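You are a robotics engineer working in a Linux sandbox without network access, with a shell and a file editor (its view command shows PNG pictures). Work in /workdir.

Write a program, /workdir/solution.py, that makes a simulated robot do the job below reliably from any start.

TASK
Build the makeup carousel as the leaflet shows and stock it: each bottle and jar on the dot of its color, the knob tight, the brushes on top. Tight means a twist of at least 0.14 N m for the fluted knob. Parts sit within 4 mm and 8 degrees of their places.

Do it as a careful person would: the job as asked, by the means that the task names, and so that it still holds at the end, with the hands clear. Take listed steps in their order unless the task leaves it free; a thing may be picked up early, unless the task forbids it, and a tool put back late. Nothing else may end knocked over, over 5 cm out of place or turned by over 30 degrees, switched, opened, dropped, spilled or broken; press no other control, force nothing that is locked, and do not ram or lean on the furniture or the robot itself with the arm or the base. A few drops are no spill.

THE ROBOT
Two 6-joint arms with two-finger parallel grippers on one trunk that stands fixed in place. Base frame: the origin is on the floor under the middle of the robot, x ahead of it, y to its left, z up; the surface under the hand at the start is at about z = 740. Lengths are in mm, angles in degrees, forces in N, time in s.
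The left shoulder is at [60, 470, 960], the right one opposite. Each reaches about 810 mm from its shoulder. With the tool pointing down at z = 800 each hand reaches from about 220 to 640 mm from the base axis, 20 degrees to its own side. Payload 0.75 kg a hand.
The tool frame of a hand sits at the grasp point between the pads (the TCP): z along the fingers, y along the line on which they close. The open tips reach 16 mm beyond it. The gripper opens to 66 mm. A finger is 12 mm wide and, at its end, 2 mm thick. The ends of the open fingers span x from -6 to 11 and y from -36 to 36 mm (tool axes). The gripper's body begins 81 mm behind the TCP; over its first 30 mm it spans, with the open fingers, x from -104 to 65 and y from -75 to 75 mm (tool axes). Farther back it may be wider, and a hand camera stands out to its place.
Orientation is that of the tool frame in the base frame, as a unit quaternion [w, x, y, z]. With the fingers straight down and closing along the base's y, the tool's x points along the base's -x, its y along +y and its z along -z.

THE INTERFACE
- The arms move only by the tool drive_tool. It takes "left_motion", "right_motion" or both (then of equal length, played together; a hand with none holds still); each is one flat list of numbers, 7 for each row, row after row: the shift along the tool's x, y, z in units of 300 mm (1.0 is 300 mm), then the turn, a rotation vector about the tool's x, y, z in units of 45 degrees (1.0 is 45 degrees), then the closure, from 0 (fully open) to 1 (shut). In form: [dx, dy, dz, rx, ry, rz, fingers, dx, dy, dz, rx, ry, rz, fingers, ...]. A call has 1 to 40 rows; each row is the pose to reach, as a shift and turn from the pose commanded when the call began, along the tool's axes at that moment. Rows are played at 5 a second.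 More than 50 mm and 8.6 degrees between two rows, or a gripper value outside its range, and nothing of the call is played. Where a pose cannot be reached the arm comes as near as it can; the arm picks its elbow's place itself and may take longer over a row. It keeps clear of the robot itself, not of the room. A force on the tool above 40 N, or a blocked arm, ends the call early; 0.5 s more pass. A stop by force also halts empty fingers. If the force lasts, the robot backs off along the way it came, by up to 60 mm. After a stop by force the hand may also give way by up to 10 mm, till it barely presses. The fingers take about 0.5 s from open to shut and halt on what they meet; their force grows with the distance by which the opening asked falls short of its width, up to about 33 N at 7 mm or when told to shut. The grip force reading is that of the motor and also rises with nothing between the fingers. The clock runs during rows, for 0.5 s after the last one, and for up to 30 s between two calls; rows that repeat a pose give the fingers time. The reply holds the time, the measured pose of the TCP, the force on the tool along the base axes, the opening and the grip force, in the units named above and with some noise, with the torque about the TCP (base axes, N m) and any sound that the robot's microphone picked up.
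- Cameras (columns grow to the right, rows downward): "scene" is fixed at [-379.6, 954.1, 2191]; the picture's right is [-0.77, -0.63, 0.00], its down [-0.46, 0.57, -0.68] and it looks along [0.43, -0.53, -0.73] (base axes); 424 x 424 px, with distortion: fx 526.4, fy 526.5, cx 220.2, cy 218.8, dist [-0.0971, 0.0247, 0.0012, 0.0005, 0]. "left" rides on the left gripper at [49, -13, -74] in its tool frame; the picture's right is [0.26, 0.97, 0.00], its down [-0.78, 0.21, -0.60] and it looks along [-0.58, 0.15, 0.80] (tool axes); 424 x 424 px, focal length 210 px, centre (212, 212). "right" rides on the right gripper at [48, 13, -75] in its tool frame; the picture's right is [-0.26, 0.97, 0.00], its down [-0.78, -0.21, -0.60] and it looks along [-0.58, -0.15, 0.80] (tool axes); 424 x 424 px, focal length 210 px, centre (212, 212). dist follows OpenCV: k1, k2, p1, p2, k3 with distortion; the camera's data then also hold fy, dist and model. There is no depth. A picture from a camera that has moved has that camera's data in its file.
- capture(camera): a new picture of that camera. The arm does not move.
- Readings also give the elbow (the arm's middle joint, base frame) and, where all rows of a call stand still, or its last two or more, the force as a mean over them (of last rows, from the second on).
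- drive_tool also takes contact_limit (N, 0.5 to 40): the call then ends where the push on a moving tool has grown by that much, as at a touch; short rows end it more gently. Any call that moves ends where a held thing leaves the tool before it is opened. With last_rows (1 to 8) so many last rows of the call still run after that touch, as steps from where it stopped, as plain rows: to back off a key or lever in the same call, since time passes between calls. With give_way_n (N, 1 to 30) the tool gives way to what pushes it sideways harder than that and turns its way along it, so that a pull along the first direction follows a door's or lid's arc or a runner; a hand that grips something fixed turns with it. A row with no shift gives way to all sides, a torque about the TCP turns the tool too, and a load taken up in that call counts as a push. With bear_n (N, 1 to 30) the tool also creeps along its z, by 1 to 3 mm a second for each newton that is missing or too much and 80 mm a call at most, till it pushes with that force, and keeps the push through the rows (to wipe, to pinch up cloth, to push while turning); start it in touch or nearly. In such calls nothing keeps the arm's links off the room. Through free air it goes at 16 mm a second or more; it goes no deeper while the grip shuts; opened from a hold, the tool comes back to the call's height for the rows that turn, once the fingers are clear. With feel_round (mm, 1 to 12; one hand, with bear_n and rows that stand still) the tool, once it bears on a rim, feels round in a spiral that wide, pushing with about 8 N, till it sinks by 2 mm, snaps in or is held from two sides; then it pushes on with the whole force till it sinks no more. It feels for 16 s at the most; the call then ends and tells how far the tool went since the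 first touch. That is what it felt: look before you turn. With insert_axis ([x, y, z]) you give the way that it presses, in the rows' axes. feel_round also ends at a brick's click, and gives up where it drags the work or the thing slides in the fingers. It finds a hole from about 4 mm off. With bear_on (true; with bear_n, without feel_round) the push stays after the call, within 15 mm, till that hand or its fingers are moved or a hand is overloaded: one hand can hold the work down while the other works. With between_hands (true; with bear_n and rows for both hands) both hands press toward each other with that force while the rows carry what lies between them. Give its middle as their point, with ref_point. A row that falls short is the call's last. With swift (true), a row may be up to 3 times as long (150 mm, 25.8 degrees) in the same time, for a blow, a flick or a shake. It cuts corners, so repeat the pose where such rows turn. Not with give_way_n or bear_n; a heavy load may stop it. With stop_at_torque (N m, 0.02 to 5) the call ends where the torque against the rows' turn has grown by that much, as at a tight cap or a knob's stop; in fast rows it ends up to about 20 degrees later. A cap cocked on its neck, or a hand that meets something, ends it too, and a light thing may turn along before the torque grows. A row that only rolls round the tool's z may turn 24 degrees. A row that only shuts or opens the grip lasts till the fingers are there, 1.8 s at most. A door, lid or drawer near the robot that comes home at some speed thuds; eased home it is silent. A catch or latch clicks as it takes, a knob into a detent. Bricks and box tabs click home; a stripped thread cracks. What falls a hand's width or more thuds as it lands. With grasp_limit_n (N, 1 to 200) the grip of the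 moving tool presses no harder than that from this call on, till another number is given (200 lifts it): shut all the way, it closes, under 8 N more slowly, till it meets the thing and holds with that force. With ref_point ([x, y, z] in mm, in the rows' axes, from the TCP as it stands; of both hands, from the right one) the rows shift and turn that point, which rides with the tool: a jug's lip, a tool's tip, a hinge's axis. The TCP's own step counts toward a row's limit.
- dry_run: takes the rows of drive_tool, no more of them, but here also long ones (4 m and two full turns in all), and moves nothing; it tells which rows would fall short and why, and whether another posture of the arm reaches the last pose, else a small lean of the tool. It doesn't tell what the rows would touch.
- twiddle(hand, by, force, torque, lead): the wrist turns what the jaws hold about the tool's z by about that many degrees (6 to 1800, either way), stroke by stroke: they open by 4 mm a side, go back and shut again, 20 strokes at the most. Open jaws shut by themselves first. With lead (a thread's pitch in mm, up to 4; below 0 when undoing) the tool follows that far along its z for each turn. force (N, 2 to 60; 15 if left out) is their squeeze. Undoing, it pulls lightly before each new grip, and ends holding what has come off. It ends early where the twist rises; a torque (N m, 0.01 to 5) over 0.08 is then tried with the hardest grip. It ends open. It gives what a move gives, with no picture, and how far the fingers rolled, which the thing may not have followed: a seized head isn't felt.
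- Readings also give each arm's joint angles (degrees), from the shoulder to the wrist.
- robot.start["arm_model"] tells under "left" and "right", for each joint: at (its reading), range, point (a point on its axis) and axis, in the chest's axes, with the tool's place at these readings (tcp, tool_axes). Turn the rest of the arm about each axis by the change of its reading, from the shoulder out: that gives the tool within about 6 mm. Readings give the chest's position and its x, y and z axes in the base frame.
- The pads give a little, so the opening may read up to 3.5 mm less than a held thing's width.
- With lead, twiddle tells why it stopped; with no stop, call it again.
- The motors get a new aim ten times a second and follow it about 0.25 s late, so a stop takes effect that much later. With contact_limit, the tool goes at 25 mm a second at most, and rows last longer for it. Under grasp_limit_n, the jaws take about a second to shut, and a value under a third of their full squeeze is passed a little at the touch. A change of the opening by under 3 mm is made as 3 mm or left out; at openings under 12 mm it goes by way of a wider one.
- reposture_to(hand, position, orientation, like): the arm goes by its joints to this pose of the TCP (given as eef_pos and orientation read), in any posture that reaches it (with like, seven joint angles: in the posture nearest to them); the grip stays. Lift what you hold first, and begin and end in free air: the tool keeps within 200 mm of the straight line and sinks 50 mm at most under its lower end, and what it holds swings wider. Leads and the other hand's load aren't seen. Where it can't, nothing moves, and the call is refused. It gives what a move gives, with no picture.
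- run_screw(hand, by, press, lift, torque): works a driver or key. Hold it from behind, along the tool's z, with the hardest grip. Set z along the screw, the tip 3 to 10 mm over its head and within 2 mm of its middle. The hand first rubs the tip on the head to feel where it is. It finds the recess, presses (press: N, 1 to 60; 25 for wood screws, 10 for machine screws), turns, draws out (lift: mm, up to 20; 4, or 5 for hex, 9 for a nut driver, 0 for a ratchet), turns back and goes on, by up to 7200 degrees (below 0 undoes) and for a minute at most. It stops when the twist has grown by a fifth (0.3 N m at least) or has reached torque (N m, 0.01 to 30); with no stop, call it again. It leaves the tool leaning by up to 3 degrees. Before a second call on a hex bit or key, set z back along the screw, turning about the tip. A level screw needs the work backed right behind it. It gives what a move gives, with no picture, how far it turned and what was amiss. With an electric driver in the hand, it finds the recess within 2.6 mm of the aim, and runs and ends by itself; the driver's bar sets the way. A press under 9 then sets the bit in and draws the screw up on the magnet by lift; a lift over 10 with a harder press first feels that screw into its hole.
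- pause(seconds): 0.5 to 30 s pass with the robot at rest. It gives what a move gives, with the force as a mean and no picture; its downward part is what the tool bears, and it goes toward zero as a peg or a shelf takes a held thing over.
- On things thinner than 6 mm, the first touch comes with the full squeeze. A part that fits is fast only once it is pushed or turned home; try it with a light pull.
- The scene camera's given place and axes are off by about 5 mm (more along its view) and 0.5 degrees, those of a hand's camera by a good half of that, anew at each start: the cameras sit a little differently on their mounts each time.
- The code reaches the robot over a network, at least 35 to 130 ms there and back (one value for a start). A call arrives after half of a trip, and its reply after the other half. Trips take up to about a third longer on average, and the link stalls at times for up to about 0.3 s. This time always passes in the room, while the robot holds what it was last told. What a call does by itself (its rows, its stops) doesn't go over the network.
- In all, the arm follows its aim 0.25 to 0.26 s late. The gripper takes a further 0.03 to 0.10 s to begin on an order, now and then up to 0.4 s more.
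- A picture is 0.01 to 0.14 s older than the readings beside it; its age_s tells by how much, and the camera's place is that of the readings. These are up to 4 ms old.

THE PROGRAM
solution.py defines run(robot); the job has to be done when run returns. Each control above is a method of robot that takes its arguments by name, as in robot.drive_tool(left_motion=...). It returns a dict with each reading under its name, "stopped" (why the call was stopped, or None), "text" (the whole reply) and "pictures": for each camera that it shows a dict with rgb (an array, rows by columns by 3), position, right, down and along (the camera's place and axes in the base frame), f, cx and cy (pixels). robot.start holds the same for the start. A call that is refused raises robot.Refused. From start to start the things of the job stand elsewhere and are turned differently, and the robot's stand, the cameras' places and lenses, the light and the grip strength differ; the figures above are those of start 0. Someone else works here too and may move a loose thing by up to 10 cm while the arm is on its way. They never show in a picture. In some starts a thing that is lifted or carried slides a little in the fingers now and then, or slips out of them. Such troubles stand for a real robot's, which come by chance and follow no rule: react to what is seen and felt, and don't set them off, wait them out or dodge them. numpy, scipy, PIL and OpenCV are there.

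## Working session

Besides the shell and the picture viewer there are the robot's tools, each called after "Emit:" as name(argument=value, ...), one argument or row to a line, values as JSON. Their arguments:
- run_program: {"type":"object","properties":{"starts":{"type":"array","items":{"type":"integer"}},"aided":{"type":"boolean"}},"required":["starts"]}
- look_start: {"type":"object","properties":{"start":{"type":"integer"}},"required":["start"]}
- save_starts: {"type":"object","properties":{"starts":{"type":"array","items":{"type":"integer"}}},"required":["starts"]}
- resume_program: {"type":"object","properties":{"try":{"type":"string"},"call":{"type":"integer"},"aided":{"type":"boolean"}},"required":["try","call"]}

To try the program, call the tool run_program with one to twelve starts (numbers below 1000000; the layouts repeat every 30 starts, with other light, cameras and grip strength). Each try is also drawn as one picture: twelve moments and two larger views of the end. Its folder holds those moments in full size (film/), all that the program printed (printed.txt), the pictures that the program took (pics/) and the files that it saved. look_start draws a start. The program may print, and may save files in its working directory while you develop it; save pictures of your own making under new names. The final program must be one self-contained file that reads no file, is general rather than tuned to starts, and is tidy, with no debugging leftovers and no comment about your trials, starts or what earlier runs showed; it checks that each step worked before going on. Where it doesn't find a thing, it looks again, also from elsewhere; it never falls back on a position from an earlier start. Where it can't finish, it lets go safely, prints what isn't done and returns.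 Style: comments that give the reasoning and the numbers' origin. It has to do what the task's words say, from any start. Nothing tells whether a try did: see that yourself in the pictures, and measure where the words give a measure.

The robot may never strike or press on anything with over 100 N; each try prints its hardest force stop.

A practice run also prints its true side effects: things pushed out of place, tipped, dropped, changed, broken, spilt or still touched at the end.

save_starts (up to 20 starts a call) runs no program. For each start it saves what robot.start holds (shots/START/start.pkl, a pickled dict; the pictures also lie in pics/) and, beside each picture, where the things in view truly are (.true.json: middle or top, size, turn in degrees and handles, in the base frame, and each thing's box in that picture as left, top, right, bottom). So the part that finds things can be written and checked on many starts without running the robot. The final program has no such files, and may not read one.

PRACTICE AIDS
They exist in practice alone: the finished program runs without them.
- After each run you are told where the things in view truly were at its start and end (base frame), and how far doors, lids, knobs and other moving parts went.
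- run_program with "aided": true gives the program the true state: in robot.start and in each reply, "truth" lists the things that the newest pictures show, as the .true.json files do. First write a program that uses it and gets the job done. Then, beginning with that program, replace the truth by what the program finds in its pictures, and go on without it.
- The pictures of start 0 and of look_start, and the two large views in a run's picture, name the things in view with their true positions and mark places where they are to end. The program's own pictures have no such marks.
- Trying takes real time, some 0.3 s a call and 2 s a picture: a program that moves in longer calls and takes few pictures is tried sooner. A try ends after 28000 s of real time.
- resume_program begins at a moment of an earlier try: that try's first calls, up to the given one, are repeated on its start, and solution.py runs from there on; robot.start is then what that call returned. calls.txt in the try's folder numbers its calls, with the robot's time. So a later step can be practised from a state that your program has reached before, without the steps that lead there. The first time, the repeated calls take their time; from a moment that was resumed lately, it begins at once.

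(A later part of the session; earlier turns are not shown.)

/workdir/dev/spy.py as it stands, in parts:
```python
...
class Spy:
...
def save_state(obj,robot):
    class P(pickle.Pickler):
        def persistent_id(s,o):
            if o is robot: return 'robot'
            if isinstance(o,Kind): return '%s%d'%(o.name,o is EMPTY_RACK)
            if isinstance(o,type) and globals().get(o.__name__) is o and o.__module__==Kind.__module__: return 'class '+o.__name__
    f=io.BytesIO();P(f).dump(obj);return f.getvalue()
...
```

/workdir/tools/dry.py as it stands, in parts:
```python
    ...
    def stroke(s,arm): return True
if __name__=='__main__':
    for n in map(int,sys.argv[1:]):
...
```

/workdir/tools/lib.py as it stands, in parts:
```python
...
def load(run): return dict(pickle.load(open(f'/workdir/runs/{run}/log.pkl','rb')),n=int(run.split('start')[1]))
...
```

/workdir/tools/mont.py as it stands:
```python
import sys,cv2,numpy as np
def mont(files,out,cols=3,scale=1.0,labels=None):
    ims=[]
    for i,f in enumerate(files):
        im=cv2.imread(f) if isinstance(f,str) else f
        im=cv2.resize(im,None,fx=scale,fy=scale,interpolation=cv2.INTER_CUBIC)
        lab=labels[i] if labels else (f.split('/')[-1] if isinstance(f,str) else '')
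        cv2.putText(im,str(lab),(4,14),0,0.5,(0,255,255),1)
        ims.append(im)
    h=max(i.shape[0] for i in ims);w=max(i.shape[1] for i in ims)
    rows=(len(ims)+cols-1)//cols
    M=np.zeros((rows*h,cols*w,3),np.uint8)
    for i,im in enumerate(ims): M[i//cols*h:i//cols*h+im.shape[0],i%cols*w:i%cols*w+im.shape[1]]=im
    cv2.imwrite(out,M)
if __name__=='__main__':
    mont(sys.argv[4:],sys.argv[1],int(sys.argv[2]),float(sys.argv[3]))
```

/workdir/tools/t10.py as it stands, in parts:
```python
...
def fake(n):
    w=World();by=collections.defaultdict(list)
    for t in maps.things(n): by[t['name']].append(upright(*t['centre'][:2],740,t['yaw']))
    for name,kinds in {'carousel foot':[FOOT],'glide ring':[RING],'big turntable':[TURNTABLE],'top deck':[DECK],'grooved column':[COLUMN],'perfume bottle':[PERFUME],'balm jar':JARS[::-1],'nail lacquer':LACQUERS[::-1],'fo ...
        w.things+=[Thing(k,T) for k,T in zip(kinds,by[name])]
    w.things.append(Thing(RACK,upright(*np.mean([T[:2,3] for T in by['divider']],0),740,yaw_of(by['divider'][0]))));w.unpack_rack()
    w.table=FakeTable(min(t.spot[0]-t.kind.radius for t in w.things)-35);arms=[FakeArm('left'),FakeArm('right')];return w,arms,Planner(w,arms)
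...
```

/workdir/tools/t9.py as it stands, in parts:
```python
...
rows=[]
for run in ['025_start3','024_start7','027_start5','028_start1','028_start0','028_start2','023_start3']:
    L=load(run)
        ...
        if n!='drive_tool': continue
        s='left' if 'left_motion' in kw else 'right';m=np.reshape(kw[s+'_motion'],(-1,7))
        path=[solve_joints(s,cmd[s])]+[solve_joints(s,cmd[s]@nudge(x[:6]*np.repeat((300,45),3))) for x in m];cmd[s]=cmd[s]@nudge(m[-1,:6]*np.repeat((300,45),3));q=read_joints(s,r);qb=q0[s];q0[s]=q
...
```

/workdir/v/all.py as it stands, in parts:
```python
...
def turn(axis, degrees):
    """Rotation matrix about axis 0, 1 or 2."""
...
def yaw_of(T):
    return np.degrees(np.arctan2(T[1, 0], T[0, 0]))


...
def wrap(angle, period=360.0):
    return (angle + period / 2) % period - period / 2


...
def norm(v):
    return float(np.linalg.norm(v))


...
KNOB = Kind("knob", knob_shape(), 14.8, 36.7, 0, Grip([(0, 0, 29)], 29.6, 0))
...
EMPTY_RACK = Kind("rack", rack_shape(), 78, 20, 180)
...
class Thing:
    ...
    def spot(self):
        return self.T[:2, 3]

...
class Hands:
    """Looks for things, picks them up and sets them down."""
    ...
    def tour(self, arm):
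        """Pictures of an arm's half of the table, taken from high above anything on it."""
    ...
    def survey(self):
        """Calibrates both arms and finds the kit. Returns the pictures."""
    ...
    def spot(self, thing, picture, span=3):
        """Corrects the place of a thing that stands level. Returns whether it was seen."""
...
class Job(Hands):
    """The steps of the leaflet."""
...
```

Emit:
run_program(
  starts=[18,19,20,21,22,23,24,25,26,27,28,29],
  aided=true,
)

```text
start 18: the program ran to its end; ended at 99 s after 49 calls; force stops 0; side effects: none; picture: runs/030_start18/film.png
truly, at the start (base frame, mm): carousel foot middle [491.0, 51.0, 766.0], turned -93.0 degrees; glide ring middle [422.0, -166.0, 746.0], turned 29.0 degrees; big turntable middle [475.0, 293.0, 759.0], turned -159.0 degrees; nail lacquer middle [566.0, -441.0, 777.0], turned 13.0 degrees; nail lacquer middle [625.0, -389.0, 777.0], turned -2.0 degrees; balm jar middle [478.0, -83.0, 760.0], turned 156.0 degrees; balm jar middle [311.0, 2.0, 760.0], turned 153.0 degrees; foundation bottle middle [394.0, -269.0, 781.0], turned 35.0 degrees; foundation bottle middle [306.0, -259.0, 781.0], turned 132.0 degrees; perfume bottle middle [612.0, -306.0, 779.0], turned -158.0 degrees; grooved column middle [267.0, 158.0, 801.0], turned 174.0 degrees; divider middle [491.0, -303.0, 794.0], turned 0.0 degrees; divider middle [491.0, -331.0, 794.0], turned -180.0 degrees; divider middle [491.0, -359.0, 794.0], turned 0.0 degrees; divider middle [491.0, -387.0, 794.0], turned -180.0 degrees; top deck middle [622.0, -162.0, 750.0], turned 52.0 degrees
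truly, at the end (base frame, mm): carousel foot middle [491.0, 51.0, 766.0], turned -93.0 degrees; glide ring middle [422.0, -166.0, 746.0], turned 29.0 degrees; big turntable middle [475.0, 293.0, 759.0], turned -159.0 degrees; nail lacquer middle [566.0, -441.0, 777.0], turned 13.0 degrees; nail lacquer middle [625.0, -389.0, 777.0], turned -2.0 degrees; balm jar middle [478.0, -83.0, 760.0], turned 156.0 degrees; balm jar middle [311.0, 2.0, 760.0], turned 153.0 degrees; foundation bottle middle [394.0, -269.0, 781.0], turned 35.0 degrees; foundation bottle middle [306.0, -259.0, 781.0], turned 132.0 degrees; perfume bottle middle [612.0, -306.0, 779.0], turned -158.0 degrees; grooved column middle [267.0, 158.0, 801.0], turned 174.0 degrees; divider middle [491.0, -303.0, 794.0], turned 0.0 degrees; divider middle [491.0, -331.0, 794.0], turned -180.0 degrees; divider middle [491.0, -359.0, 794.0], turned 0.0 degrees; divider middle [491.0, -387.0, 794.0], turned -180.0 degrees; top deck middle [622.0, -162.0, 750.0], turned 52.0 degrees
49 dots [ 0.26 -0.58 -0.26 -0.6   0.09 -0.48  0.38  0.71 -0.81  0.91  0.19 -0.97 -0.2   0.39 -0.41  0.27 -0.09 -0.39  0.38 -0.08 -0.97]
49 order (0, 1)
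49 order (2, 3)
49 order (4,)
49 order (5, 6)

start 19: the program ran to its end; ended at 98 s after 50 calls; force stops 0; side effects: none; picture: runs/030_start19/film.png
truly, at the start (base frame, mm): carousel foot middle [538.0, 103.0, 766.0], turned -65.0 degrees; glide ring middle [318.0, -80.0, 746.0], turned -74.0 degrees; big turntable middle [516.0, 376.0, 759.0], turned -75.0 degrees; nail lacquer middle [335.0, -413.0, 777.0], turned 112.0 degrees; nail lacquer middle [397.0, -163.0, 777.0], turned -99.0 degrees; balm jar middle [359.0, 61.0, 760.0], turned 71.0 degrees; balm jar middle [302.0, -177.0, 760.0], turned -115.0 degrees; foundation bottle middle [355.0, -296.0, 781.0], turned -9.0 degrees; foundation bottle middle [383.0, 171.0, 781.0], turned 133.0 degrees; perfume bottle middle [499.0, -341.0, 779.0], turned -10.0 degrees; grooved column middle [311.0, 304.0, 801.0], turned 18.0 degrees; divider middle [634.0, -278.0, 794.0], turned -19.0 degrees; divider middle [625.0, -304.0, 794.0], turned 161.0 degrees; divider middle [616.0, -331.0, 794.0], turned -19.0 degrees; divider middle [607.0, -357.0, 794.0], turned 161.0 degrees; top deck middle [605.0, -116.0, 750.0], turned 86.0 degrees
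truly, at the end (base frame, mm): carousel foot middle [538.0, 103.0, 766.0], turned -65.0 degrees; glide ring middle [318.0, -80.0, 746.0], turned -74.0 degrees; big turntable middle [516.0, 376.0, 759.0], turned -75.0 degrees; nail lacquer middle [335.0, -413.0, 777.0], turned 112.0 degrees; nail lacquer middle [397.0, -163.0, 777.0], turned -99.0 degrees; balm jar middle [359.0, 61.0, 760.0], turned 71.0 degrees; balm jar middle [302.0, -177.0, 760.0], turned -115.0 degrees; foundation bottle middle [355.0, -296.0, 781.0], turned -9.0 degrees; foundation bottle middle [383.0, 171.0, 781.0], turned 133.0 degrees; perfume bottle middle [499.0, -341.0, 779.0], turned -10.0 degrees; grooved column middle [311.0, 304.0, 801.0], turned 18.0 degrees; divider middle [634.0, -278.0, 794.0], turned -19.0 degrees; divider middle [625.0, -304.0, 794.0], turned 161.0 degrees; divider middle [616.0, -331.0, 794.0], turned -19.0 degrees; divider middle [607.0, -357.0, 794.0], turned 161.0 degrees; top deck middle [605.0, -116.0, 750.0], turned 86.0 degrees
50 dots [ 0.26 -0.47 -0.25 -0.46  0.08 -0.53  0.33  0.57 -0.75  0.84  0.14 -0.92 -0.18  0.4  -0.34  0.27 -0.09 -0.31  0.38 -0.1  -0.93]
50 order (0, 1)
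50 order (2, 3)
50 order (4,)
50 order (5, 6)

start 20: the program ran to its end; ended at 96 s after 49 calls; force stops 0; side effects: none; picture: runs/030_start20/film.png
truly, at the start (base frame, mm): carousel foot middle [499.0, 155.0, 766.0], turned -99.0 degrees; glide ring middle [308.0, 22.0, 746.0], turned 122.0 degrees; big turntable middle [512.0, 414.0, 759.0], turned -66.0 degrees; nail lacquer middle [471.0, -283.0, 777.0], turned 133.0 degrees; nail lacquer middle [417.0, -211.0, 777.0], turned -18.0 degrees; balm jar middle [657.0, 114.0, 760.0], turned 160.0 degrees; balm jar middle [338.0, -200.0, 760.0], turned 35.0 degrees; foundation bottle middle [317.0, -119.0, 781.0], turned 117.0 degrees; foundation bottle middle [403.0, -93.0, 781.0], turned -178.0 degrees; perfume bottle middle [379.0, -342.0, 779.0], turned 18.0 degrees; grooved column middle [323.0, 264.0, 801.0], turned -93.0 degrees; divider middle [565.0, -246.0, 794.0], turned 9.0 degrees; divider middle [570.0, -273.0, 794.0], turned -171.0 degrees; divider middle [574.0, -301.0, 794.0], turned 9.0 degrees; divider middle [579.0, -329.0, 794.0], turned -171.0 degrees; top deck middle [532.0, -77.0, 750.0], turned -60.0 degrees
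truly, at the end (base frame, mm): carousel foot middle [499.0, 155.0, 766.0], turned -99.0 degrees; glide ring middle [308.0, 22.0, 746.0], turned 122.0 degrees; big turntable middle [512.0, 414.0, 759.0], turned -66.0 degrees; nail lacquer middle [471.0, -283.0, 777.0], turned 133.0 degrees; nail lacquer middle [417.0, -211.0, 777.0], turned -18.0 degrees; balm jar middle [657.0, 114.0, 760.0], turned 160.0 degrees; balm jar middle [338.0, -200.0, 760.0], turned 35.0 degrees; foundation bottle middle [317.0, -119.0, 781.0], turned 117.0 degrees; foundation bottle middle [403.0, -93.0, 781.0], turned -178.0 degrees; perfume bottle middle [379.0, -342.0, 779.0], turned 18.0 degrees; grooved column middle [323.0, 264.0, 801.0], turned -93.0 degrees; divider middle [565.0, -246.0, 794.0], turned 9.0 degrees; divider middle [570.0, -273.0, 794.0], turned -171.0 degrees; divider middle [574.0, -301.0, 794.0], turned 9.0 degrees; divider middle [579.0, -329.0, 794.0], turned -171.0 degrees; top deck middle [532.0, -77.0, 750.0], turned -60.0 degrees
49 dots [ 0.25 -0.44 -0.29 -0.49  0.09 -0.56  0.32  0.58 -0.84  0.87  0.17 -1.   -0.18  0.4  -0.42  0.28 -0.08 -0.42  0.39 -0.09 -1.  ]
49 order (0, 1)
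49 order (2, 3)
49 order (4,)
49 order (5, 6)

start 21: the program ran to its end; ended at 100 s after 50 calls; force stops 0; side effects: none; picture: runs/030_start21/film.png
truly, at the start (base frame, mm): carousel foot middle [543.0, 269.0, 766.0], turned 79.0 degrees; glide ring middle [356.0, 161.0, 746.0], turned 12.0 degrees; big turntable middle [511.0, 544.0, 759.0], turned 171.0 degrees; nail lacquer middle [392.0, -26.0, 777.0], turned 150.0 degrees; nail lacquer middle [340.0, -400.0, 777.0], turned -10.0 degrees; balm jar middle [548.0, 96.0, 760.0], turned -166.0 degrees; balm jar middle [313.0, -231.0, 760.0], turned -121.0 degrees; foundation bottle middle [381.0, -229.0, 781.0], turned 37.0 degrees; foundation bottle middle [433.0, -380.0, 781.0], turned -3.0 degrees; perfume bottle middle [378.0, -95.0, 779.0], turned -114.0 degrees; grooved column middle [310.0, 329.0, 801.0], turned -10.0 degrees; divider middle [545.0, -235.0, 794.0], turned 31.0 degrees; divider middle [559.0, -259.0, 794.0], turned -149.0 degrees; divider middle [574.0, -283.0, 794.0], turned 31.0 degrees; divider middle [588.0, -308.0, 794.0], turned -149.0 degrees; top deck middle [581.0, -48.0, 750.0], turned -143.0 degrees
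truly, at the end (base frame, mm): carousel foot middle [543.0, 269.0, 766.0], turned 79.0 degrees; glide ring middle [356.0, 161.0, 746.0], turned 12.0 degrees; big turntable middle [511.0, 544.0, 759.0], turned 171.0 degrees; nail lacquer middle [392.0, -26.0, 777.0], turned 150.0 degrees; nail lacquer middle [340.0, -400.0, 777.0], turned -10.0 degrees; balm jar middle [548.0, 96.0, 760.0], turned -166.0 degrees; balm jar middle [313.0, -231.0, 760.0], turned -121.0 degrees; foundation bottle middle [381.0, -229.0, 781.0], turned 37.0 degrees; foundation bottle middle [433.0, -380.0, 781.0], turned -3.0 degrees; perfume bottle middle [378.0, -95.0, 779.0], turned -114.0 degrees; grooved column middle [310.0, 329.0, 801.0], turned -10.0 degrees; divider middle [545.0, -235.0, 794.0], turned 31.0 degrees; divider middle [559.0, -259.0, 794.0], turned -149.0 degrees; divider middle [574.0, -283.0, 794.0], turned 31.0 degrees; divider middle [588.0, -308.0, 794.0], turned -149.0 degrees; top deck middle [581.0, -48.0, 750.0], turned -143.0 degrees
50 dots [ 0.27 -0.65 -0.27 -0.64  0.09 -0.5   0.42  0.74 -0.77  1.04  0.2  -0.96 -0.23  0.42 -0.4   0.3  -0.12 -0.38  0.43 -0.15 -1.08]
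50 order (0, 1)
50 order (2, 3)
50 order (4,)
50 order (5, 6)

start 22: the program ran to its end; ended at 98 s after 50 calls; force stops 0; side effects: none; picture: runs/030_start22/film.png
truly, at the start (base frame, mm): carousel foot middle [532.0, 119.0, 766.0], turned 31.0 degrees; glide ring middle [324.0, -85.0, 746.0], turned 32.0 degrees; big turntable middle [509.0, 450.0, 759.0], turned 6.0 degrees; nail lacquer middle [560.0, -59.0, 777.0], turned -50.0 degrees; nail lacquer middle [436.0, -73.0, 777.0], turned -97.0 degrees; balm jar middle [383.0, 106.0, 760.0], turned -140.0 degrees; balm jar middle [315.0, -367.0, 760.0], turned -2.0 degrees; foundation bottle middle [492.0, -122.0, 781.0], turned -57.0 degrees; foundation bottle middle [329.0, -210.0, 781.0], turned -87.0 degrees; perfume bottle middle [454.0, -317.0, 779.0], turned -91.0 degrees; grooved column middle [336.0, 190.0, 801.0], turned -72.0 degrees; divider middle [559.0, -281.0, 794.0], turned 19.0 degrees; divider middle [568.0, -308.0, 794.0], turned -161.0 degrees; divider middle [577.0, -334.0, 794.0], turned 19.0 degrees; divider middle [586.0, -360.0, 794.0], turned -161.0 degrees; top deck middle [679.0, -107.0, 750.0], turned 179.0 degrees
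truly, at the end (base frame, mm): carousel foot middle [532.0, 119.0, 766.0], turned 31.0 degrees; glide ring middle [324.0, -85.0, 746.0], turned 32.0 degrees; big turntable middle [509.0, 450.0, 759.0], turned 6.0 degrees; nail lacquer middle [560.0, -59.0, 777.0], turned -50.0 degrees; nail lacquer middle [436.0, -73.0, 777.0], turned -97.0 degrees; balm jar middle [383.0, 106.0, 760.0], turned -140.0 degrees; balm jar middle [315.0, -367.0, 760.0], turned -2.0 degrees; foundation bottle middle [492.0, -122.0, 781.0], turned -57.0 degrees; foundation bottle middle [329.0, -210.0, 781.0], turned -87.0 degrees; perfume bottle middle [454.0, -317.0, 779.0], turned -91.0 degrees; grooved column middle [336.0, 190.0, 801.0], turned -72.0 degrees; divider middle [559.0, -281.0, 794.0], turned 19.0 degrees; divider middle [568.0, -308.0, 794.0], turned -161.0 degrees; divider middle [577.0, -334.0, 794.0], turned 19.0 degrees; divider middle [586.0, -360.0, 794.0], turned -161.0 degrees; top deck middle [679.0, -107.0, 750.0], turned 179.0 degrees
50 dots [ 0.26 -0.59 -0.3  -0.52  0.08 -0.55  0.39  0.66 -0.85  0.92  0.16 -1.05 -0.2   0.41 -0.43  0.29 -0.12 -0.35  0.43 -0.15 -0.98]
50 order (0, 1)
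50 order (2, 3)
50 order (4,)
50 order (5, 6)

start 23: the program ran to its end; ended at 100 s after 49 calls; force stops 0; side effects: none; picture: runs/030_start23/film.png
truly, at the start (base frame, mm): carousel foot middle [522.0, 45.0, 766.0], turned 86.0 degrees; glide ring middle [282.0, -47.0, 746.0], turned -81.0 degrees; big turntable middle [444.0, 355.0, 759.0], turned -81.0 degrees; nail lacquer middle [427.0, -121.0, 777.0], turned -118.0 degrees; nail lacquer middle [370.0, -352.0, 777.0], turned -43.0 degrees; balm jar middle [391.0, -477.0, 760.0], turned 120.0 degrees; balm jar middle [331.0, -255.0, 760.0], turned -47.0 degrees; foundation bottle middle [238.0, -256.0, 781.0], turned -24.0 degrees; foundation bottle middle [285.0, 19.0, 781.0], turned 156.0 degrees; perfume bottle middle [448.0, -377.0, 779.0], turned -143.0 degrees; grooved column middle [257.0, 96.0, 801.0], turned -101.0 degrees; divider middle [582.0, -315.0, 794.0], turned -15.0 degrees; divider middle [574.0, -342.0, 794.0], turned 165.0 degrees; divider middle [567.0, -369.0, 794.0], turned -15.0 degrees; divider middle [560.0, -396.0, 794.0], turned 165.0 degrees; top deck middle [543.0, -176.0, 750.0], turned -92.0 degrees
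truly, at the end (base frame, mm): carousel foot middle [522.0, 45.0, 766.0], turned 86.0 degrees; glide ring middle [282.0, -47.0, 746.0], turned -81.0 degrees; big turntable middle [444.0, 355.0, 759.0], turned -81.0 degrees; nail lacquer middle [427.0, -121.0, 777.0], turned -118.0 degrees; nail lacquer middle [370.0, -352.0, 777.0], turned -43.0 degrees; balm jar middle [391.0, -477.0, 760.0], turned 120.0 degrees; balm jar middle [331.0, -255.0, 760.0], turned -47.0 degrees; foundation bottle middle [238.0, -256.0, 781.0], turned -24.0 degrees; foundation bottle middle [285.0, 19.0, 781.0], turned 156.0 degrees; perfume bottle middle [448.0, -377.0, 779.0], turned -143.0 degrees; grooved column middle [257.0, 96.0, 801.0], turned -101.0 degrees; divider middle [582.0, -315.0, 794.0], turned -15.0 degrees; divider middle [574.0, -342.0, 794.0], turned 165.0 degrees; divider middle [567.0, -369.0, 794.0], turned -15.0 degrees; divider middle [560.0, -396.0, 794.0], turned 165.0 degrees; top deck middle [543.0, -176.0, 750.0], turned -92.0 degrees
49 dots [ 0.26 -0.54 -0.33 -0.54  0.08 -0.57  0.38  0.64 -0.8   0.87  0.16 -0.93 -0.19  0.4  -0.38  0.29 -0.11 -0.4   0.43 -0.13 -1.04]
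49 order (0, 1)
49 order (2, 3)
49 order (4,)
49 order (5, 6)

start 24: the program crashed; ended at 99 s after 50 calls; force stops 0; side effects: none; picture: runs/030_start24/film.png
truly, at the start (base frame, mm): carousel foot middle [396.0, 90.0, 766.0], turned -90.0 degrees; glide ring middle [256.0, -40.0, 746.0], turned -106.0 degrees; big turntable middle [423.0, 337.0, 759.0], turned 104.0 degrees; nail lacquer middle [277.0, -268.0, 777.0], turned 43.0 degrees; nail lacquer middle [570.0, -351.0, 777.0], turned 75.0 degrees; balm jar middle [251.0, 70.0, 760.0], turned 26.0 degrees; balm jar middle [253.0, -168.0, 760.0], turned 4.0 degrees; foundation bottle middle [279.0, -378.0, 781.0], turned 162.0 degrees; foundation bottle middle [507.0, 42.0, 781.0], turned 158.0 degrees; perfume bottle middle [223.0, -396.0, 779.0], turned 104.0 degrees; grooved column middle [236.0, 230.0, 801.0], turned -110.0 degrees; divider middle [437.0, -256.0, 794.0], turned 1.0 degrees; divider middle [438.0, -284.0, 794.0], turned -179.0 degrees; divider middle [438.0, -312.0, 794.0], turned 1.0 degrees; divider middle [439.0, -340.0, 794.0], turned -179.0 degrees; top deck middle [441.0, -135.0, 750.0], turned -75.0 degrees
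truly, at the end (base frame, mm): carousel foot middle [396.0, 90.0, 766.0], turned -90.0 degrees; glide ring middle [256.0, -40.0, 746.0], turned -106.0 degrees; big turntable middle [423.0, 337.0, 759.0], turned 104.0 degrees; nail lacquer middle [277.0, -268.0, 777.0], turned 43.0 degrees; nail lacquer middle [570.0, -351.0, 777.0], turned 75.0 degrees; balm jar middle [251.0, 70.0, 760.0], turned 26.0 degrees; balm jar middle [253.0, -168.0, 760.0], turned 4.0 degrees; foundation bottle middle [279.0, -378.0, 781.0], turned 162.0 degrees; foundation bottle middle [507.0, 42.0, 781.0], turned 158.0 degrees; perfume bottle middle [223.0, -396.0, 779.0], turned 104.0 degrees; grooved column middle [236.0, 230.0, 801.0], turned -110.0 degrees; divider middle [437.0, -256.0, 794.0], turned 1.0 degrees; divider middle [438.0, -284.0, 794.0], turned -179.0 degrees; divider middle [438.0, -312.0, 794.0], turned 1.0 degrees; divider middle [439.0, -340.0, 794.0], turned -179.0 degrees; top deck middle [441.0, -135.0, 750.0], turned -75.0 degrees
Traceback (most recent call last):
  File "solution.py", line 2068, in run
    try: h.pockets(h.survey())
                   ~~~~~~~~^^
  File "solution.py", line 1601, in survey
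    raise Trouble("not found: " + ", ".join(kind.name for kind in missing))
<run_path>.Trouble: not found: brown foundation

start 25: the program ran to its end; ended at 100 s after 49 calls; force stops 0; side effects: none; picture: runs/030_start25/film.png
truly, at the start (base frame, mm): carousel foot middle [450.0, 112.0, 766.0], turned -99.0 degrees; glide ring middle [267.0, 64.0, 746.0], turned 59.0 degrees; big turntable middle [404.0, 418.0, 759.0], turned 9.0 degrees; nail lacquer middle [389.0, -158.0, 777.0], turned -52.0 degrees; nail lacquer middle [396.0, -77.0, 777.0], turned -125.0 degrees; balm jar middle [439.0, -413.0, 760.0], turned -60.0 degrees; balm jar middle [422.0, -216.0, 760.0], turned -85.0 degrees; foundation bottle middle [225.0, -78.0, 781.0], turned 158.0 degrees; foundation bottle middle [311.0, -121.0, 781.0], turned -47.0 degrees; perfume bottle middle [290.0, -386.0, 779.0], turned -122.0 degrees; grooved column middle [286.0, 166.0, 801.0], turned 61.0 degrees; divider middle [568.0, -310.0, 794.0], turned -23.0 degrees; divider middle [557.0, -336.0, 794.0], turned 157.0 degrees; divider middle [546.0, -362.0, 794.0], turned -23.0 degrees; divider middle [536.0, -388.0, 794.0], turned 157.0 degrees; top deck middle [566.0, -82.0, 750.0], turned -79.0 degrees
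truly, at the end (base frame, mm): carousel foot middle [450.0, 112.0, 766.0], turned -99.0 degrees; glide ring middle [267.0, 64.0, 746.0], turned 59.0 degrees; big turntable middle [404.0, 418.0, 759.0], turned 9.0 degrees; nail lacquer middle [389.0, -158.0, 777.0], turned -52.0 degrees; nail lacquer middle [396.0, -77.0, 777.0], turned -125.0 degrees; balm jar middle [439.0, -413.0, 760.0], turned -60.0 degrees; balm jar middle [422.0, -216.0, 760.0], turned -85.0 degrees; foundation bottle middle [225.0, -78.0, 781.0], turned 158.0 degrees; foundation bottle middle [311.0, -121.0, 781.0], turned -47.0 degrees; perfume bottle middle [290.0, -386.0, 779.0], turned -122.0 degrees; grooved column middle [286.0, 166.0, 801.0], turned 61.0 degrees; divider middle [568.0, -310.0, 794.0], turned -23.0 degrees; divider middle [557.0, -336.0, 794.0], turned 157.0 degrees; divider middle [546.0, -362.0, 794.0], turned -23.0 degrees; divider middle [536.0, -388.0, 794.0], turned 157.0 degrees; top deck middle [566.0, -82.0, 750.0], turned -79.0 degrees
49 dots [ 0.23 -0.58 -0.22 -0.53  0.08 -0.48  0.37  0.62 -0.75  0.88  0.14 -0.88 -0.19  0.39 -0.29  0.28 -0.12 -0.26  0.41 -0.14 -0.82]
49 order (0, 1)
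49 order (2, 3)
49 order (4,)
49 order (5, 6)

start 26: the program ran to its end; ended at 97 s after 49 calls; force stops 0; side effects: none; picture: runs/030_start26/film.png
truly, at the start (base frame, mm): carousel foot middle [508.0, 69.0, 766.0], turned 167.0 degrees; glide ring middle [334.0, -43.0, 746.0], turned -91.0 degrees; big turntable middle [493.0, 329.0, 759.0], turned -85.0 degrees; nail lacquer middle [336.0, 45.0, 777.0], turned 35.0 degrees; nail lacquer middle [431.0, -425.0, 777.0], turned 93.0 degrees; balm jar middle [646.0, -16.0, 760.0], turned -109.0 degrees; balm jar middle [329.0, -361.0, 760.0], turned 74.0 degrees; foundation bottle middle [442.0, -201.0, 781.0], turned -56.0 degrees; foundation bottle middle [406.0, -263.0, 781.0], turned -41.0 degrees; perfume bottle middle [410.0, -89.0, 779.0], turned -35.0 degrees; grooved column middle [293.0, 209.0, 801.0], turned 166.0 degrees; divider middle [566.0, -294.0, 794.0], turned 6.0 degrees; divider middle [569.0, -322.0, 794.0], turned -174.0 degrees; divider middle [571.0, -350.0, 794.0], turned 6.0 degrees; divider middle [574.0, -377.0, 794.0], turned -174.0 degrees; top deck middle [582.0, -141.0, 750.0], turned -88.0 degrees
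truly, at the end (base frame, mm): carousel foot middle [508.0, 69.0, 766.0], turned 167.0 degrees; glide ring middle [334.0, -43.0, 746.0], turned -91.0 degrees; big turntable middle [493.0, 329.0, 759.0], turned -85.0 degrees; nail lacquer middle [336.0, 45.0, 777.0], turned 35.0 degrees; nail lacquer middle [431.0, -425.0, 777.0], turned 93.0 degrees; balm jar middle [646.0, -16.0, 760.0], turned -109.0 degrees; balm jar middle [329.0, -361.0, 760.0], turned 74.0 degrees; foundation bottle middle [442.0, -201.0, 781.0], turned -56.0 degrees; foundation bottle middle [406.0, -263.0, 781.0], turned -41.0 degrees; perfume bottle middle [410.0, -89.0, 779.0], turned -35.0 degrees; grooved column middle [293.0, 209.0, 801.0], turned 166.0 degrees; divider middle [566.0, -294.0, 794.0], turned 6.0 degrees; divider middle [569.0, -322.0, 794.0], turned -174.0 degrees; divider middle [571.0, -350.0, 794.0], turned 6.0 degrees; divider middle [574.0, -377.0, 794.0], turned -174.0 degrees; top deck middle [582.0, -141.0, 750.0], turned -88.0 degrees
49 dots [ 0.26 -0.53 -0.38 -0.55  0.09 -0.62  0.38  0.66 -0.9   0.91  0.18 -1.04 -0.19  0.41 -0.47  0.28 -0.09 -0.47  0.41 -0.09 -1.08]
49 order (0, 1)
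49 order (2, 3)
49 order (4,)
49 order (5, 6)

start 27: the program ran to its end; ended at 99 s after 49 calls; force stops 0; side effects: none; picture: runs/030_start27/film.png
truly, at the start (base frame, mm): carousel foot middle [501.0, 115.0, 766.0], turned -176.0 degrees; glide ring middle [296.0, -70.0, 746.0], turned -72.0 degrees; big turntable middle [457.0, 419.0, 759.0], turned 69.0 degrees; nail lacquer middle [243.0, -187.0, 777.0], turned -167.0 degrees; nail lacquer middle [493.0, -444.0, 777.0], turned 109.0 degrees; balm jar middle [391.0, -18.0, 760.0], turned -68.0 degrees; balm jar middle [297.0, -368.0, 760.0], turned -67.0 degrees; foundation bottle middle [415.0, -324.0, 781.0], turned 152.0 degrees; foundation bottle middle [383.0, -157.0, 781.0], turned 57.0 degrees; perfume bottle middle [343.0, 66.0, 779.0], turned 13.0 degrees; grooved column middle [243.0, 230.0, 801.0], turned -76.0 degrees; divider middle [565.0, -261.0, 794.0], turned -15.0 degrees; divider middle [557.0, -288.0, 794.0], turned 165.0 degrees; divider middle [550.0, -315.0, 794.0], turned -15.0 degrees; divider middle [542.0, -342.0, 794.0], turned 165.0 degrees; top deck middle [585.0, -90.0, 750.0], turned 106.0 degrees
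truly, at the end (base frame, mm): carousel foot middle [501.0, 115.0, 766.0], turned -176.0 degrees; glide ring middle [296.0, -70.0, 746.0], turned -72.0 degrees; big turntable middle [457.0, 419.0, 759.0], turned 69.0 degrees; nail lacquer middle [243.0, -187.0, 777.0], turned -167.0 degrees; nail lacquer middle [493.0, -444.0, 777.0], turned 109.0 degrees; balm jar middle [391.0, -18.0, 760.0], turned -68.0 degrees; balm jar middle [297.0, -368.0, 760.0], turned -67.0 degrees; foundation bottle middle [415.0, -324.0, 781.0], turned 152.0 degrees; foundation bottle middle [383.0, -157.0, 781.0], turned 57.0 degrees; perfume bottle middle [343.0, 66.0, 779.0], turned 13.0 degrees; grooved column middle [243.0, 230.0, 801.0], turned -76.0 degrees; divider middle [565.0, -261.0, 794.0], turned -15.0 degrees; divider middle [557.0, -288.0, 794.0], turned 165.0 degrees; divider middle [550.0, -315.0, 794.0], turned -15.0 degrees; divider middle [542.0, -342.0, 794.0], turned 165.0 degrees; top deck middle [585.0, -90.0, 750.0], turned 106.0 degrees
49 dots [ 0.26 -0.6  -0.24 -0.59  0.08 -0.53  0.41  0.7  -0.85  0.89  0.14 -1.02 -0.19  0.39 -0.36  0.29 -0.12 -0.31  0.43 -0.15 -0.91]
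49 order (0, 1)
49 order (2, 3)
49 order (4,)
49 order (5, 6)

start 28: the program ran to its end; ended at 98 s after 50 calls; force stops 0; side effects: none; picture: runs/030_start28/film.png
truly, at the start (base frame, mm): carousel foot middle [527.0, 46.0, 766.0], turned -93.0 degrees; glide ring middle [341.0, 24.0, 746.0], turned -70.0 degrees; big turntable middle [513.0, 398.0, 759.0], turned -33.0 degrees; nail lacquer middle [299.0, -474.0, 777.0], turned 58.0 degrees; nail lacquer middle [419.0, -138.0, 777.0], turned -141.0 degrees; balm jar middle [313.0, -84.0, 760.0], turned -69.0 degrees; balm jar middle [522.0, -494.0, 760.0], turned -174.0 degrees; foundation bottle middle [511.0, -163.0, 781.0], turned 4.0 degrees; foundation bottle middle [406.0, -72.0, 781.0], turned -125.0 degrees; perfume bottle middle [308.0, -331.0, 779.0], turned 135.0 degrees; grooved column middle [310.0, 207.0, 801.0], turned 115.0 degrees; divider middle [543.0, -322.0, 794.0], turned 4.0 degrees; divider middle [545.0, -350.0, 794.0], turned -176.0 degrees; divider middle [546.0, -378.0, 794.0], turned 4.0 degrees; divider middle [548.0, -406.0, 794.0], turned -176.0 degrees; top deck middle [680.0, -145.0, 750.0], turned 122.0 degrees
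truly, at the end (base frame, mm): carousel foot middle [527.0, 46.0, 766.0], turned -93.0 degrees; glide ring middle [341.0, 24.0, 746.0], turned -70.0 degrees; big turntable middle [513.0, 398.0, 759.0], turned -33.0 degrees; nail lacquer middle [299.0, -474.0, 777.0], turned 58.0 degrees; nail lacquer middle [419.0, -138.0, 777.0], turned -141.0 degrees; balm jar middle [313.0, -84.0, 760.0], turned -69.0 degrees; balm jar middle [522.0, -494.0, 760.0], turned -174.0 degrees; foundation bottle middle [511.0, -163.0, 781.0], turned 4.0 degrees; foundation bottle middle [406.0, -72.0, 781.0], turned -125.0 degrees; perfume bottle middle [308.0, -331.0, 779.0], turned 135.0 degrees; grooved column middle [310.0, 207.0, 801.0], turned 115.0 degrees; divider middle [543.0, -322.0, 794.0], turned 4.0 degrees; divider middle [545.0, -350.0, 794.0], turned -176.0 degrees; divider middle [546.0, -378.0, 794.0], turned 4.0 degrees; divider middle [548.0, -406.0, 794.0], turned -176.0 degrees; top deck middle [680.0, -145.0, 750.0], turned 122.0 degrees
50 dots [ 0.25 -0.46 -0.24 -0.43  0.09 -0.51  0.28  0.52 -0.73  0.74  0.15 -0.87 -0.16  0.38 -0.34  0.28 -0.1  -0.37  0.4  -0.1  -0.94]
50 order (0, 1)
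50 order (2, 3)
50 order (4,)
50 order (5, 6)

start 29: the program ran to its end; ended at 95 s after 49 calls; force stops 0; side effects: none; picture: runs/030_start29/film.png
truly, at the start (base frame, mm): carousel foot middle [446.0, -60.0, 766.0], turned -90.0 degrees; glide ring middle [275.0, -149.0, 746.0], turned -99.0 degrees; big turntable middle [466.0, 354.0, 759.0], turned 161.0 degrees; nail lacquer middle [408.0, 59.0, 777.0], turned 172.0 degrees; nail lacquer middle [325.0, -293.0, 777.0], turned -127.0 degrees; balm jar middle [601.0, -49.0, 760.0], turned -44.0 degrees; balm jar middle [393.0, -572.0, 760.0], turned -15.0 degrees; foundation bottle middle [457.0, -534.0, 781.0], turned 163.0 degrees; foundation bottle middle [353.0, -188.0, 781.0], turned -61.0 degrees; perfume bottle middle [386.0, -483.0, 779.0], turned -89.0 degrees; grooved column middle [323.0, 36.0, 801.0], turned -106.0 degrees; divider middle [602.0, -380.0, 794.0], turned 0.0 degrees; divider middle [603.0, -408.0, 794.0], turned -180.0 degrees; divider middle [603.0, -436.0, 794.0], turned 0.0 degrees; divider middle [603.0, -464.0, 794.0], turned -180.0 degrees; top deck middle [488.0, -238.0, 750.0], turned -88.0 degrees
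truly, at the end (base frame, mm): carousel foot middle [446.0, -60.0, 766.0], turned -90.0 degrees; glide ring middle [275.0, -149.0, 746.0], turned -99.0 degrees; big turntable middle [466.0, 354.0, 759.0], turned 161.0 degrees; nail lacquer middle [408.0, 59.0, 777.0], turned 172.0 degrees; nail lacquer middle [325.0, -293.0, 777.0], turned -127.0 degrees; balm jar middle [601.0, -49.0, 760.0], turned -44.0 degrees; balm jar middle [393.0, -572.0, 760.0], turned -15.0 degrees; foundation bottle middle [457.0, -534.0, 781.0], turned 163.0 degrees; foundation bottle middle [353.0, -188.0, 781.0], turned -61.0 degrees; perfume bottle middle [386.0, -483.0, 779.0], turned -89.0 degrees; grooved column middle [323.0, 36.0, 801.0], turned -106.0 degrees; divider middle [602.0, -380.0, 794.0], turned 0.0 degrees; divider middle [603.0, -408.0, 794.0], turned -180.0 degrees; divider middle [603.0, -436.0, 794.0], turned 0.0 degrees; divider middle [603.0, -464.0, 794.0], turned -180.0 degrees; top deck middle [488.0, -238.0, 750.0], turned -88.0 degrees
49 dots [ 0.27 -0.57 -0.25 -0.54  0.09 -0.51  0.39  0.66 -0.79  0.9   0.17 -1.   -0.16  0.39 -0.46  0.29 -0.1  -0.38  0.38 -0.09 -0.93]
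49 order (0, 1)
49 order (2, 3)
49 order (4,)
49 order (5, 6)
```

```bash
cd /workdir/tools; cat > rs.py <<'E'
"""replays the survey of a logged run offline; caches the Job"""
from lib import *
import os
RUNS={int(r.split('start')[1]):r for r in ['025_start3','024_start7','027_start5']+[os.path.basename(p) for p in sorted(glob.glob('/workdir/runs/02[89]*')+glob.glob('/workdir/runs/030*'))]}
class Replay:
    Refused=KeyError
    def __init__(s,L): s.log=L['log'];s.start=s.log[0][2];s.i=0
    def capture(s,camera):
        s.i=next(i for i in range(s.i+1,len(s.log)) if s.log[i][0]=='capture');return s.log[s.i][2]
    def drive_tool(s,**kw):
        nxt=next((i for i in range(s.i+1,len(s.log)) if s.log[i][0]=='capture'),len(s.log))
        side='left' if 'left_motion' in kw else 'right'
        ok=[i for i in range(s.i+1,nxt) if side+'_motion' in s.log[i][1]]
        return s.log[ok[-1]][2] if ok else s.log[max(i for i in range(s.i+1) if s.log[i][0]!='capture')][2]
Hands.log=lambda s,*a:None
Hands.mark=lambda s,*a:None
def replay(run):
    L=load(run);h=Job(Replay(L));P=[];tour=h.tour
    h.tour=lambda arm:(P.extend(tour(arm)),P[-9:])[1]
    try: h.survey();err=''
    except Trouble as e: err=str(e)
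    del h.tour
    return h,P,L,err
NAMES={'foot':'carousel foot','ring':'glide ring','turntable':'big turntable','deck':'top deck','column':'grooved column','perfume':'perfume bottle','jar':'balm jar','lacquer':'nail lacquer','foundation':'foundation bottle','brush':'kabuki brush','divider':'divider'}
def compare(h,L):
    tr=[]
    for n,kw,r in L['log'][:49]: tr+=r.get('truth') or []
    A=[];B=[];N=[];un=[]
    for t in h.world.things:
        c=[x for x in tr if x['name']==NAMES.get(t.name.split()[-1])]
        if c:
            b=min(c,key=lambda x:norm(x['centre'][:2]-t.spot))
            if norm(b['centre'][:2]-t.spot)<30: A.append(t.spot);B.append(b['centre'][:2]);N.append((t,b));continue
        if t.kind not in(EMPTY_RACK,KNOB): un.append((t.name,t.spot.round()))
    A=np.array(A);B=np.array(B);a=A-A.mean(0);b=B-B.mean(0);th=np.degrees(np.arctan2((a[:,0]*b[:,1]-a[:,1]*b[:,0]).sum(),(a*b).sum()));res=np.linalg.norm(a@turn(2,th)[:2,:2].T-b,axis=1)
    yaw=[(t.name,round(wrap(yaw_of(t.T)+th-b['yaw'],min(t.kind.period,90)))) for t,b in N if t.kind.period]
    return 'shift',(B-A).mean(0),round(th,1),'max',res.max().round(1),N[res.argmax()][0].name,'yaw',[y for y in yaw if abs(y[1])>2],un
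if __name__=='__main__':
    for n in map(int,sys.argv[1:]):
        t0=time.time();h,P,L,err=replay(RUNS.get(n) or os.path.basename(glob.glob('/workdir/runs/*_start%d'%n)[-1]));print(n,err,*compare(h,L),round(time.time()-t0),flush=True)
        if not err: open('/workdir/v/sv%d.pkl'%n,'wb').write(save_state(h,h.arms[0].robot))
E
export OMP_NUM_THREADS=1; (python3 rs.py $(seq 0 14) > ../v/rs0.txt 2>&1 &) ; python3 rs.py $(seq 15 29) > ../v/rs1.txt 2>&1; sleep 10; cat ../v/rs0.txt ../v/rs1.txt
```

```text
0  shift [-5.36 -3.33] -0.3 max 1.2 turntable yaw [] [('brush', array([260., 264.])), ('brush', array([259.,  82.])), ('brush', array([324., 402.])), ('brush', array([432., 423.]))] 17
1  shift [-1.3  -7.16] -1.3 max 0.7 column yaw [] [('brush', array([270., 341.])), ('brush', array([217., 619.])), ('brush', array([240., 132.])), ('brush', array([220., 482.]))] 18
2  shift [-6.83 -2.01] -0.5 max 1.5 column yaw [] [('brush', array([498., 225.])), ('brush', array([313., 418.])), ('brush', array([296., 148.])), ('brush', array([404., 201.]))] 16
3  shift [ 2.58 -0.94] -0.2 max 1.5 column yaw [] [('brush', array([228., 105.])), ('brush', array([388., 448.])), ('brush', array([309., 444.]))] 17
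4  shift [-1.73 -3.62] -0.5 max 1.7 brush yaw [] [('brush', array([345., 500.])), ('brush', array([318., 260.])), ('brush', array([460., 477.]))] 15
5  shift [ 9.09 -0.11] -0.3 max 0.9 teal jar yaw [] [('brush', array([250., 586.])), ('brush', array([223., 442.])), ('brush', array([278., 330.]))] 15
6  shift [-4.    0.55] 0.0 max 0.9 teal jar yaw [] [('brush', array([309., 506.])), ('brush', array([253., 446.])), ('brush', array([265., 303.])), ('brush', array([242., 191.]))] 15
7  shift [0.42 0.1 ] 0.1 max 0.8 turntable yaw [] [('brush', array([267., 528.])), ('brush', array([266., 290.])), ('brush', array([264.,  72.])), ('brush', array([390., 199.]))] 16
8  shift [-5.6  -2.95] -0.4 max 1.5 foot yaw [] [('brush', array([394., 574.])), ('brush', array([406., 227.])), ('brush', array([367., 298.])), ('brush', array([385., 427.]))] 16
9  shift [-2.52 -2.97] -0.4 max 1.1 deck yaw [] [('brush', array([253., 507.])), ('brush', array([264., 643.])), ('brush', array([253., 403.]))] 16
10  shift [-3.19 -1.69] 0.1 max 1.2 turntable yaw [('brown foundation', -3)] [('brush', array([328., 609.])), ('brush', array([265., 380.])), ('brush', array([408., 575.]))] 15
11  shift [-3.83  2.05] 0.4 max 1.1 teal jar yaw [] [('brush', array([289., 662.])), ('brush', array([288., 358.])), ('brush', array([479., 206.]))] 17
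12  shift [4.47 1.36] 0.4 max 1.7 turntable yaw [] [('brush', array([243., 197.])), ('brush', array([300., 495.])), ('brush', array([310., 363.])), ('brush', array([310., 229.]))] 17
13  shift [ 1.28 -2.31] -0.4 max 1.5 foot yaw [] [('brush', array([236., 350.])), ('brush', array([308., 631.])), ('brush', array([407., 608.])), ('brush', array([264., 449.]))] 17
14  shift [-5.37  3.71] 0.3 max 0.9 divider yaw [] [('brush', array([349., 596.])), ('brush', array([492., 546.])), ('brush', array([298., 348.]))] 18
15  shift [-4.91 -5.67] -0.6 max 1.5 brush yaw [] [('brush', array([354., 558.])), ('brush', array([265., 415.]))] 17
16  shift [3.16 2.46] 0.4 max 1.8 teal jar yaw [] [('brush', array([267., 298.])), ('brush', array([245., 160.])), ('brush', array([258., 437.])), ('brush', array([381., 622.]))] 16
17  shift [ 3.35 -1.85] -0.2 max 1.7 turntable yaw [] [('brush', array([229., 648.])), ('brush', array([520., 200.])), ('brush', array([211., 376.])), ('brush', array([386., 306.]))] 17
18  shift [-2.08 -2.95] -0.2 max 1.0 perfume yaw [] [('brush', array([344.,  88.])), ('brush', array([278., 456.])), ('brush', array([397., 560.]))] 15
19  shift [-1.65  1.61] -0.1 max 1.0 column yaw [] [('brush', array([423., 564.])), ('brush', array([334., 452.]))] 16
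20  shift [-3.94  0.12] -0.1 max 1.1 perfume yaw [] [('brush', array([332., 638.])), ('brush', array([290., 541.]))] 15
21  shift [-3.47 -2.92] -0.5 max 0.7 purple lacquer yaw [] [('brush', array([309., 573.])), ('brush', array([296., 493.])), ('brush', array([410., 354.])), ('brush', array([296., 404.]))] 17
22  shift [1.87 1.34] 0.2 max 1.3 purple lacquer yaw [] [('brush', array([405., 265.])), ('brush', array([393., 624.])), ('brush', array([289., 312.])), ('brush', array([303., 407.]))] 15
23  shift [-3.32 -5.6 ] -0.9 max 1.5 red lacquer yaw [] [('brush', array([239., 487.])), ('brush', array([247., 380.])), ('brush', array([405., -29.])), ('brush', array([425., 540.]))] 16
24 not found: brown foundation shift [ 4.98 -5.73] 0.6 max 11.7 purple lacquer yaw [('deck', 3), ('perfume', 5), ('tan foundation', -5), ('column', 3)] [('rack', array([ 434., -302.])), ('brush', array([354., 637.])), ('brush', array([212., 541.])), ('brush', array([247., 170.]))] 12
25  shift [3.09 2.03] 0.5 max 0.8 column yaw [] [('brush', array([236., 319.])), ('brush', array([229., 552.])), ('brush', array([220., 458.])), ('brush', array([215., 395.]))] 16
26  shift [-1.19 -3.99] -0.6 max 0.9 yellow jar yaw [] [('brush', array([332., 115.])), ('brush', array([293., 338.])), ('brush', array([458., 636.])), ('brush', array([411., 504.]))] 16
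27  shift [ 7.73 -4.48] -0.6 max 0.7 tan foundation yaw [] [('brush', array([221., 472.])), ('brush', array([251., 297.])), ('brush', array([236., 408.]))] 16
28  shift [-2.8  -3.51] -0.3 max 1.1 turntable yaw [('deck', 4), ('brown foundation', -3)] [('brush', array([372., 601.])), ('brush', array([553., 182.])), ('brush', array([309., 134.])), ('brush', array([432., 187.]))] 17
29  shift [5.88 2.74] 0.4 max 1.1 column yaw [] [('brush', array([319., 171.])), ('brush', array([250., 212.])), ('brush', array([281., 343.])), ('brush', array([435., 167.]))] 16
```

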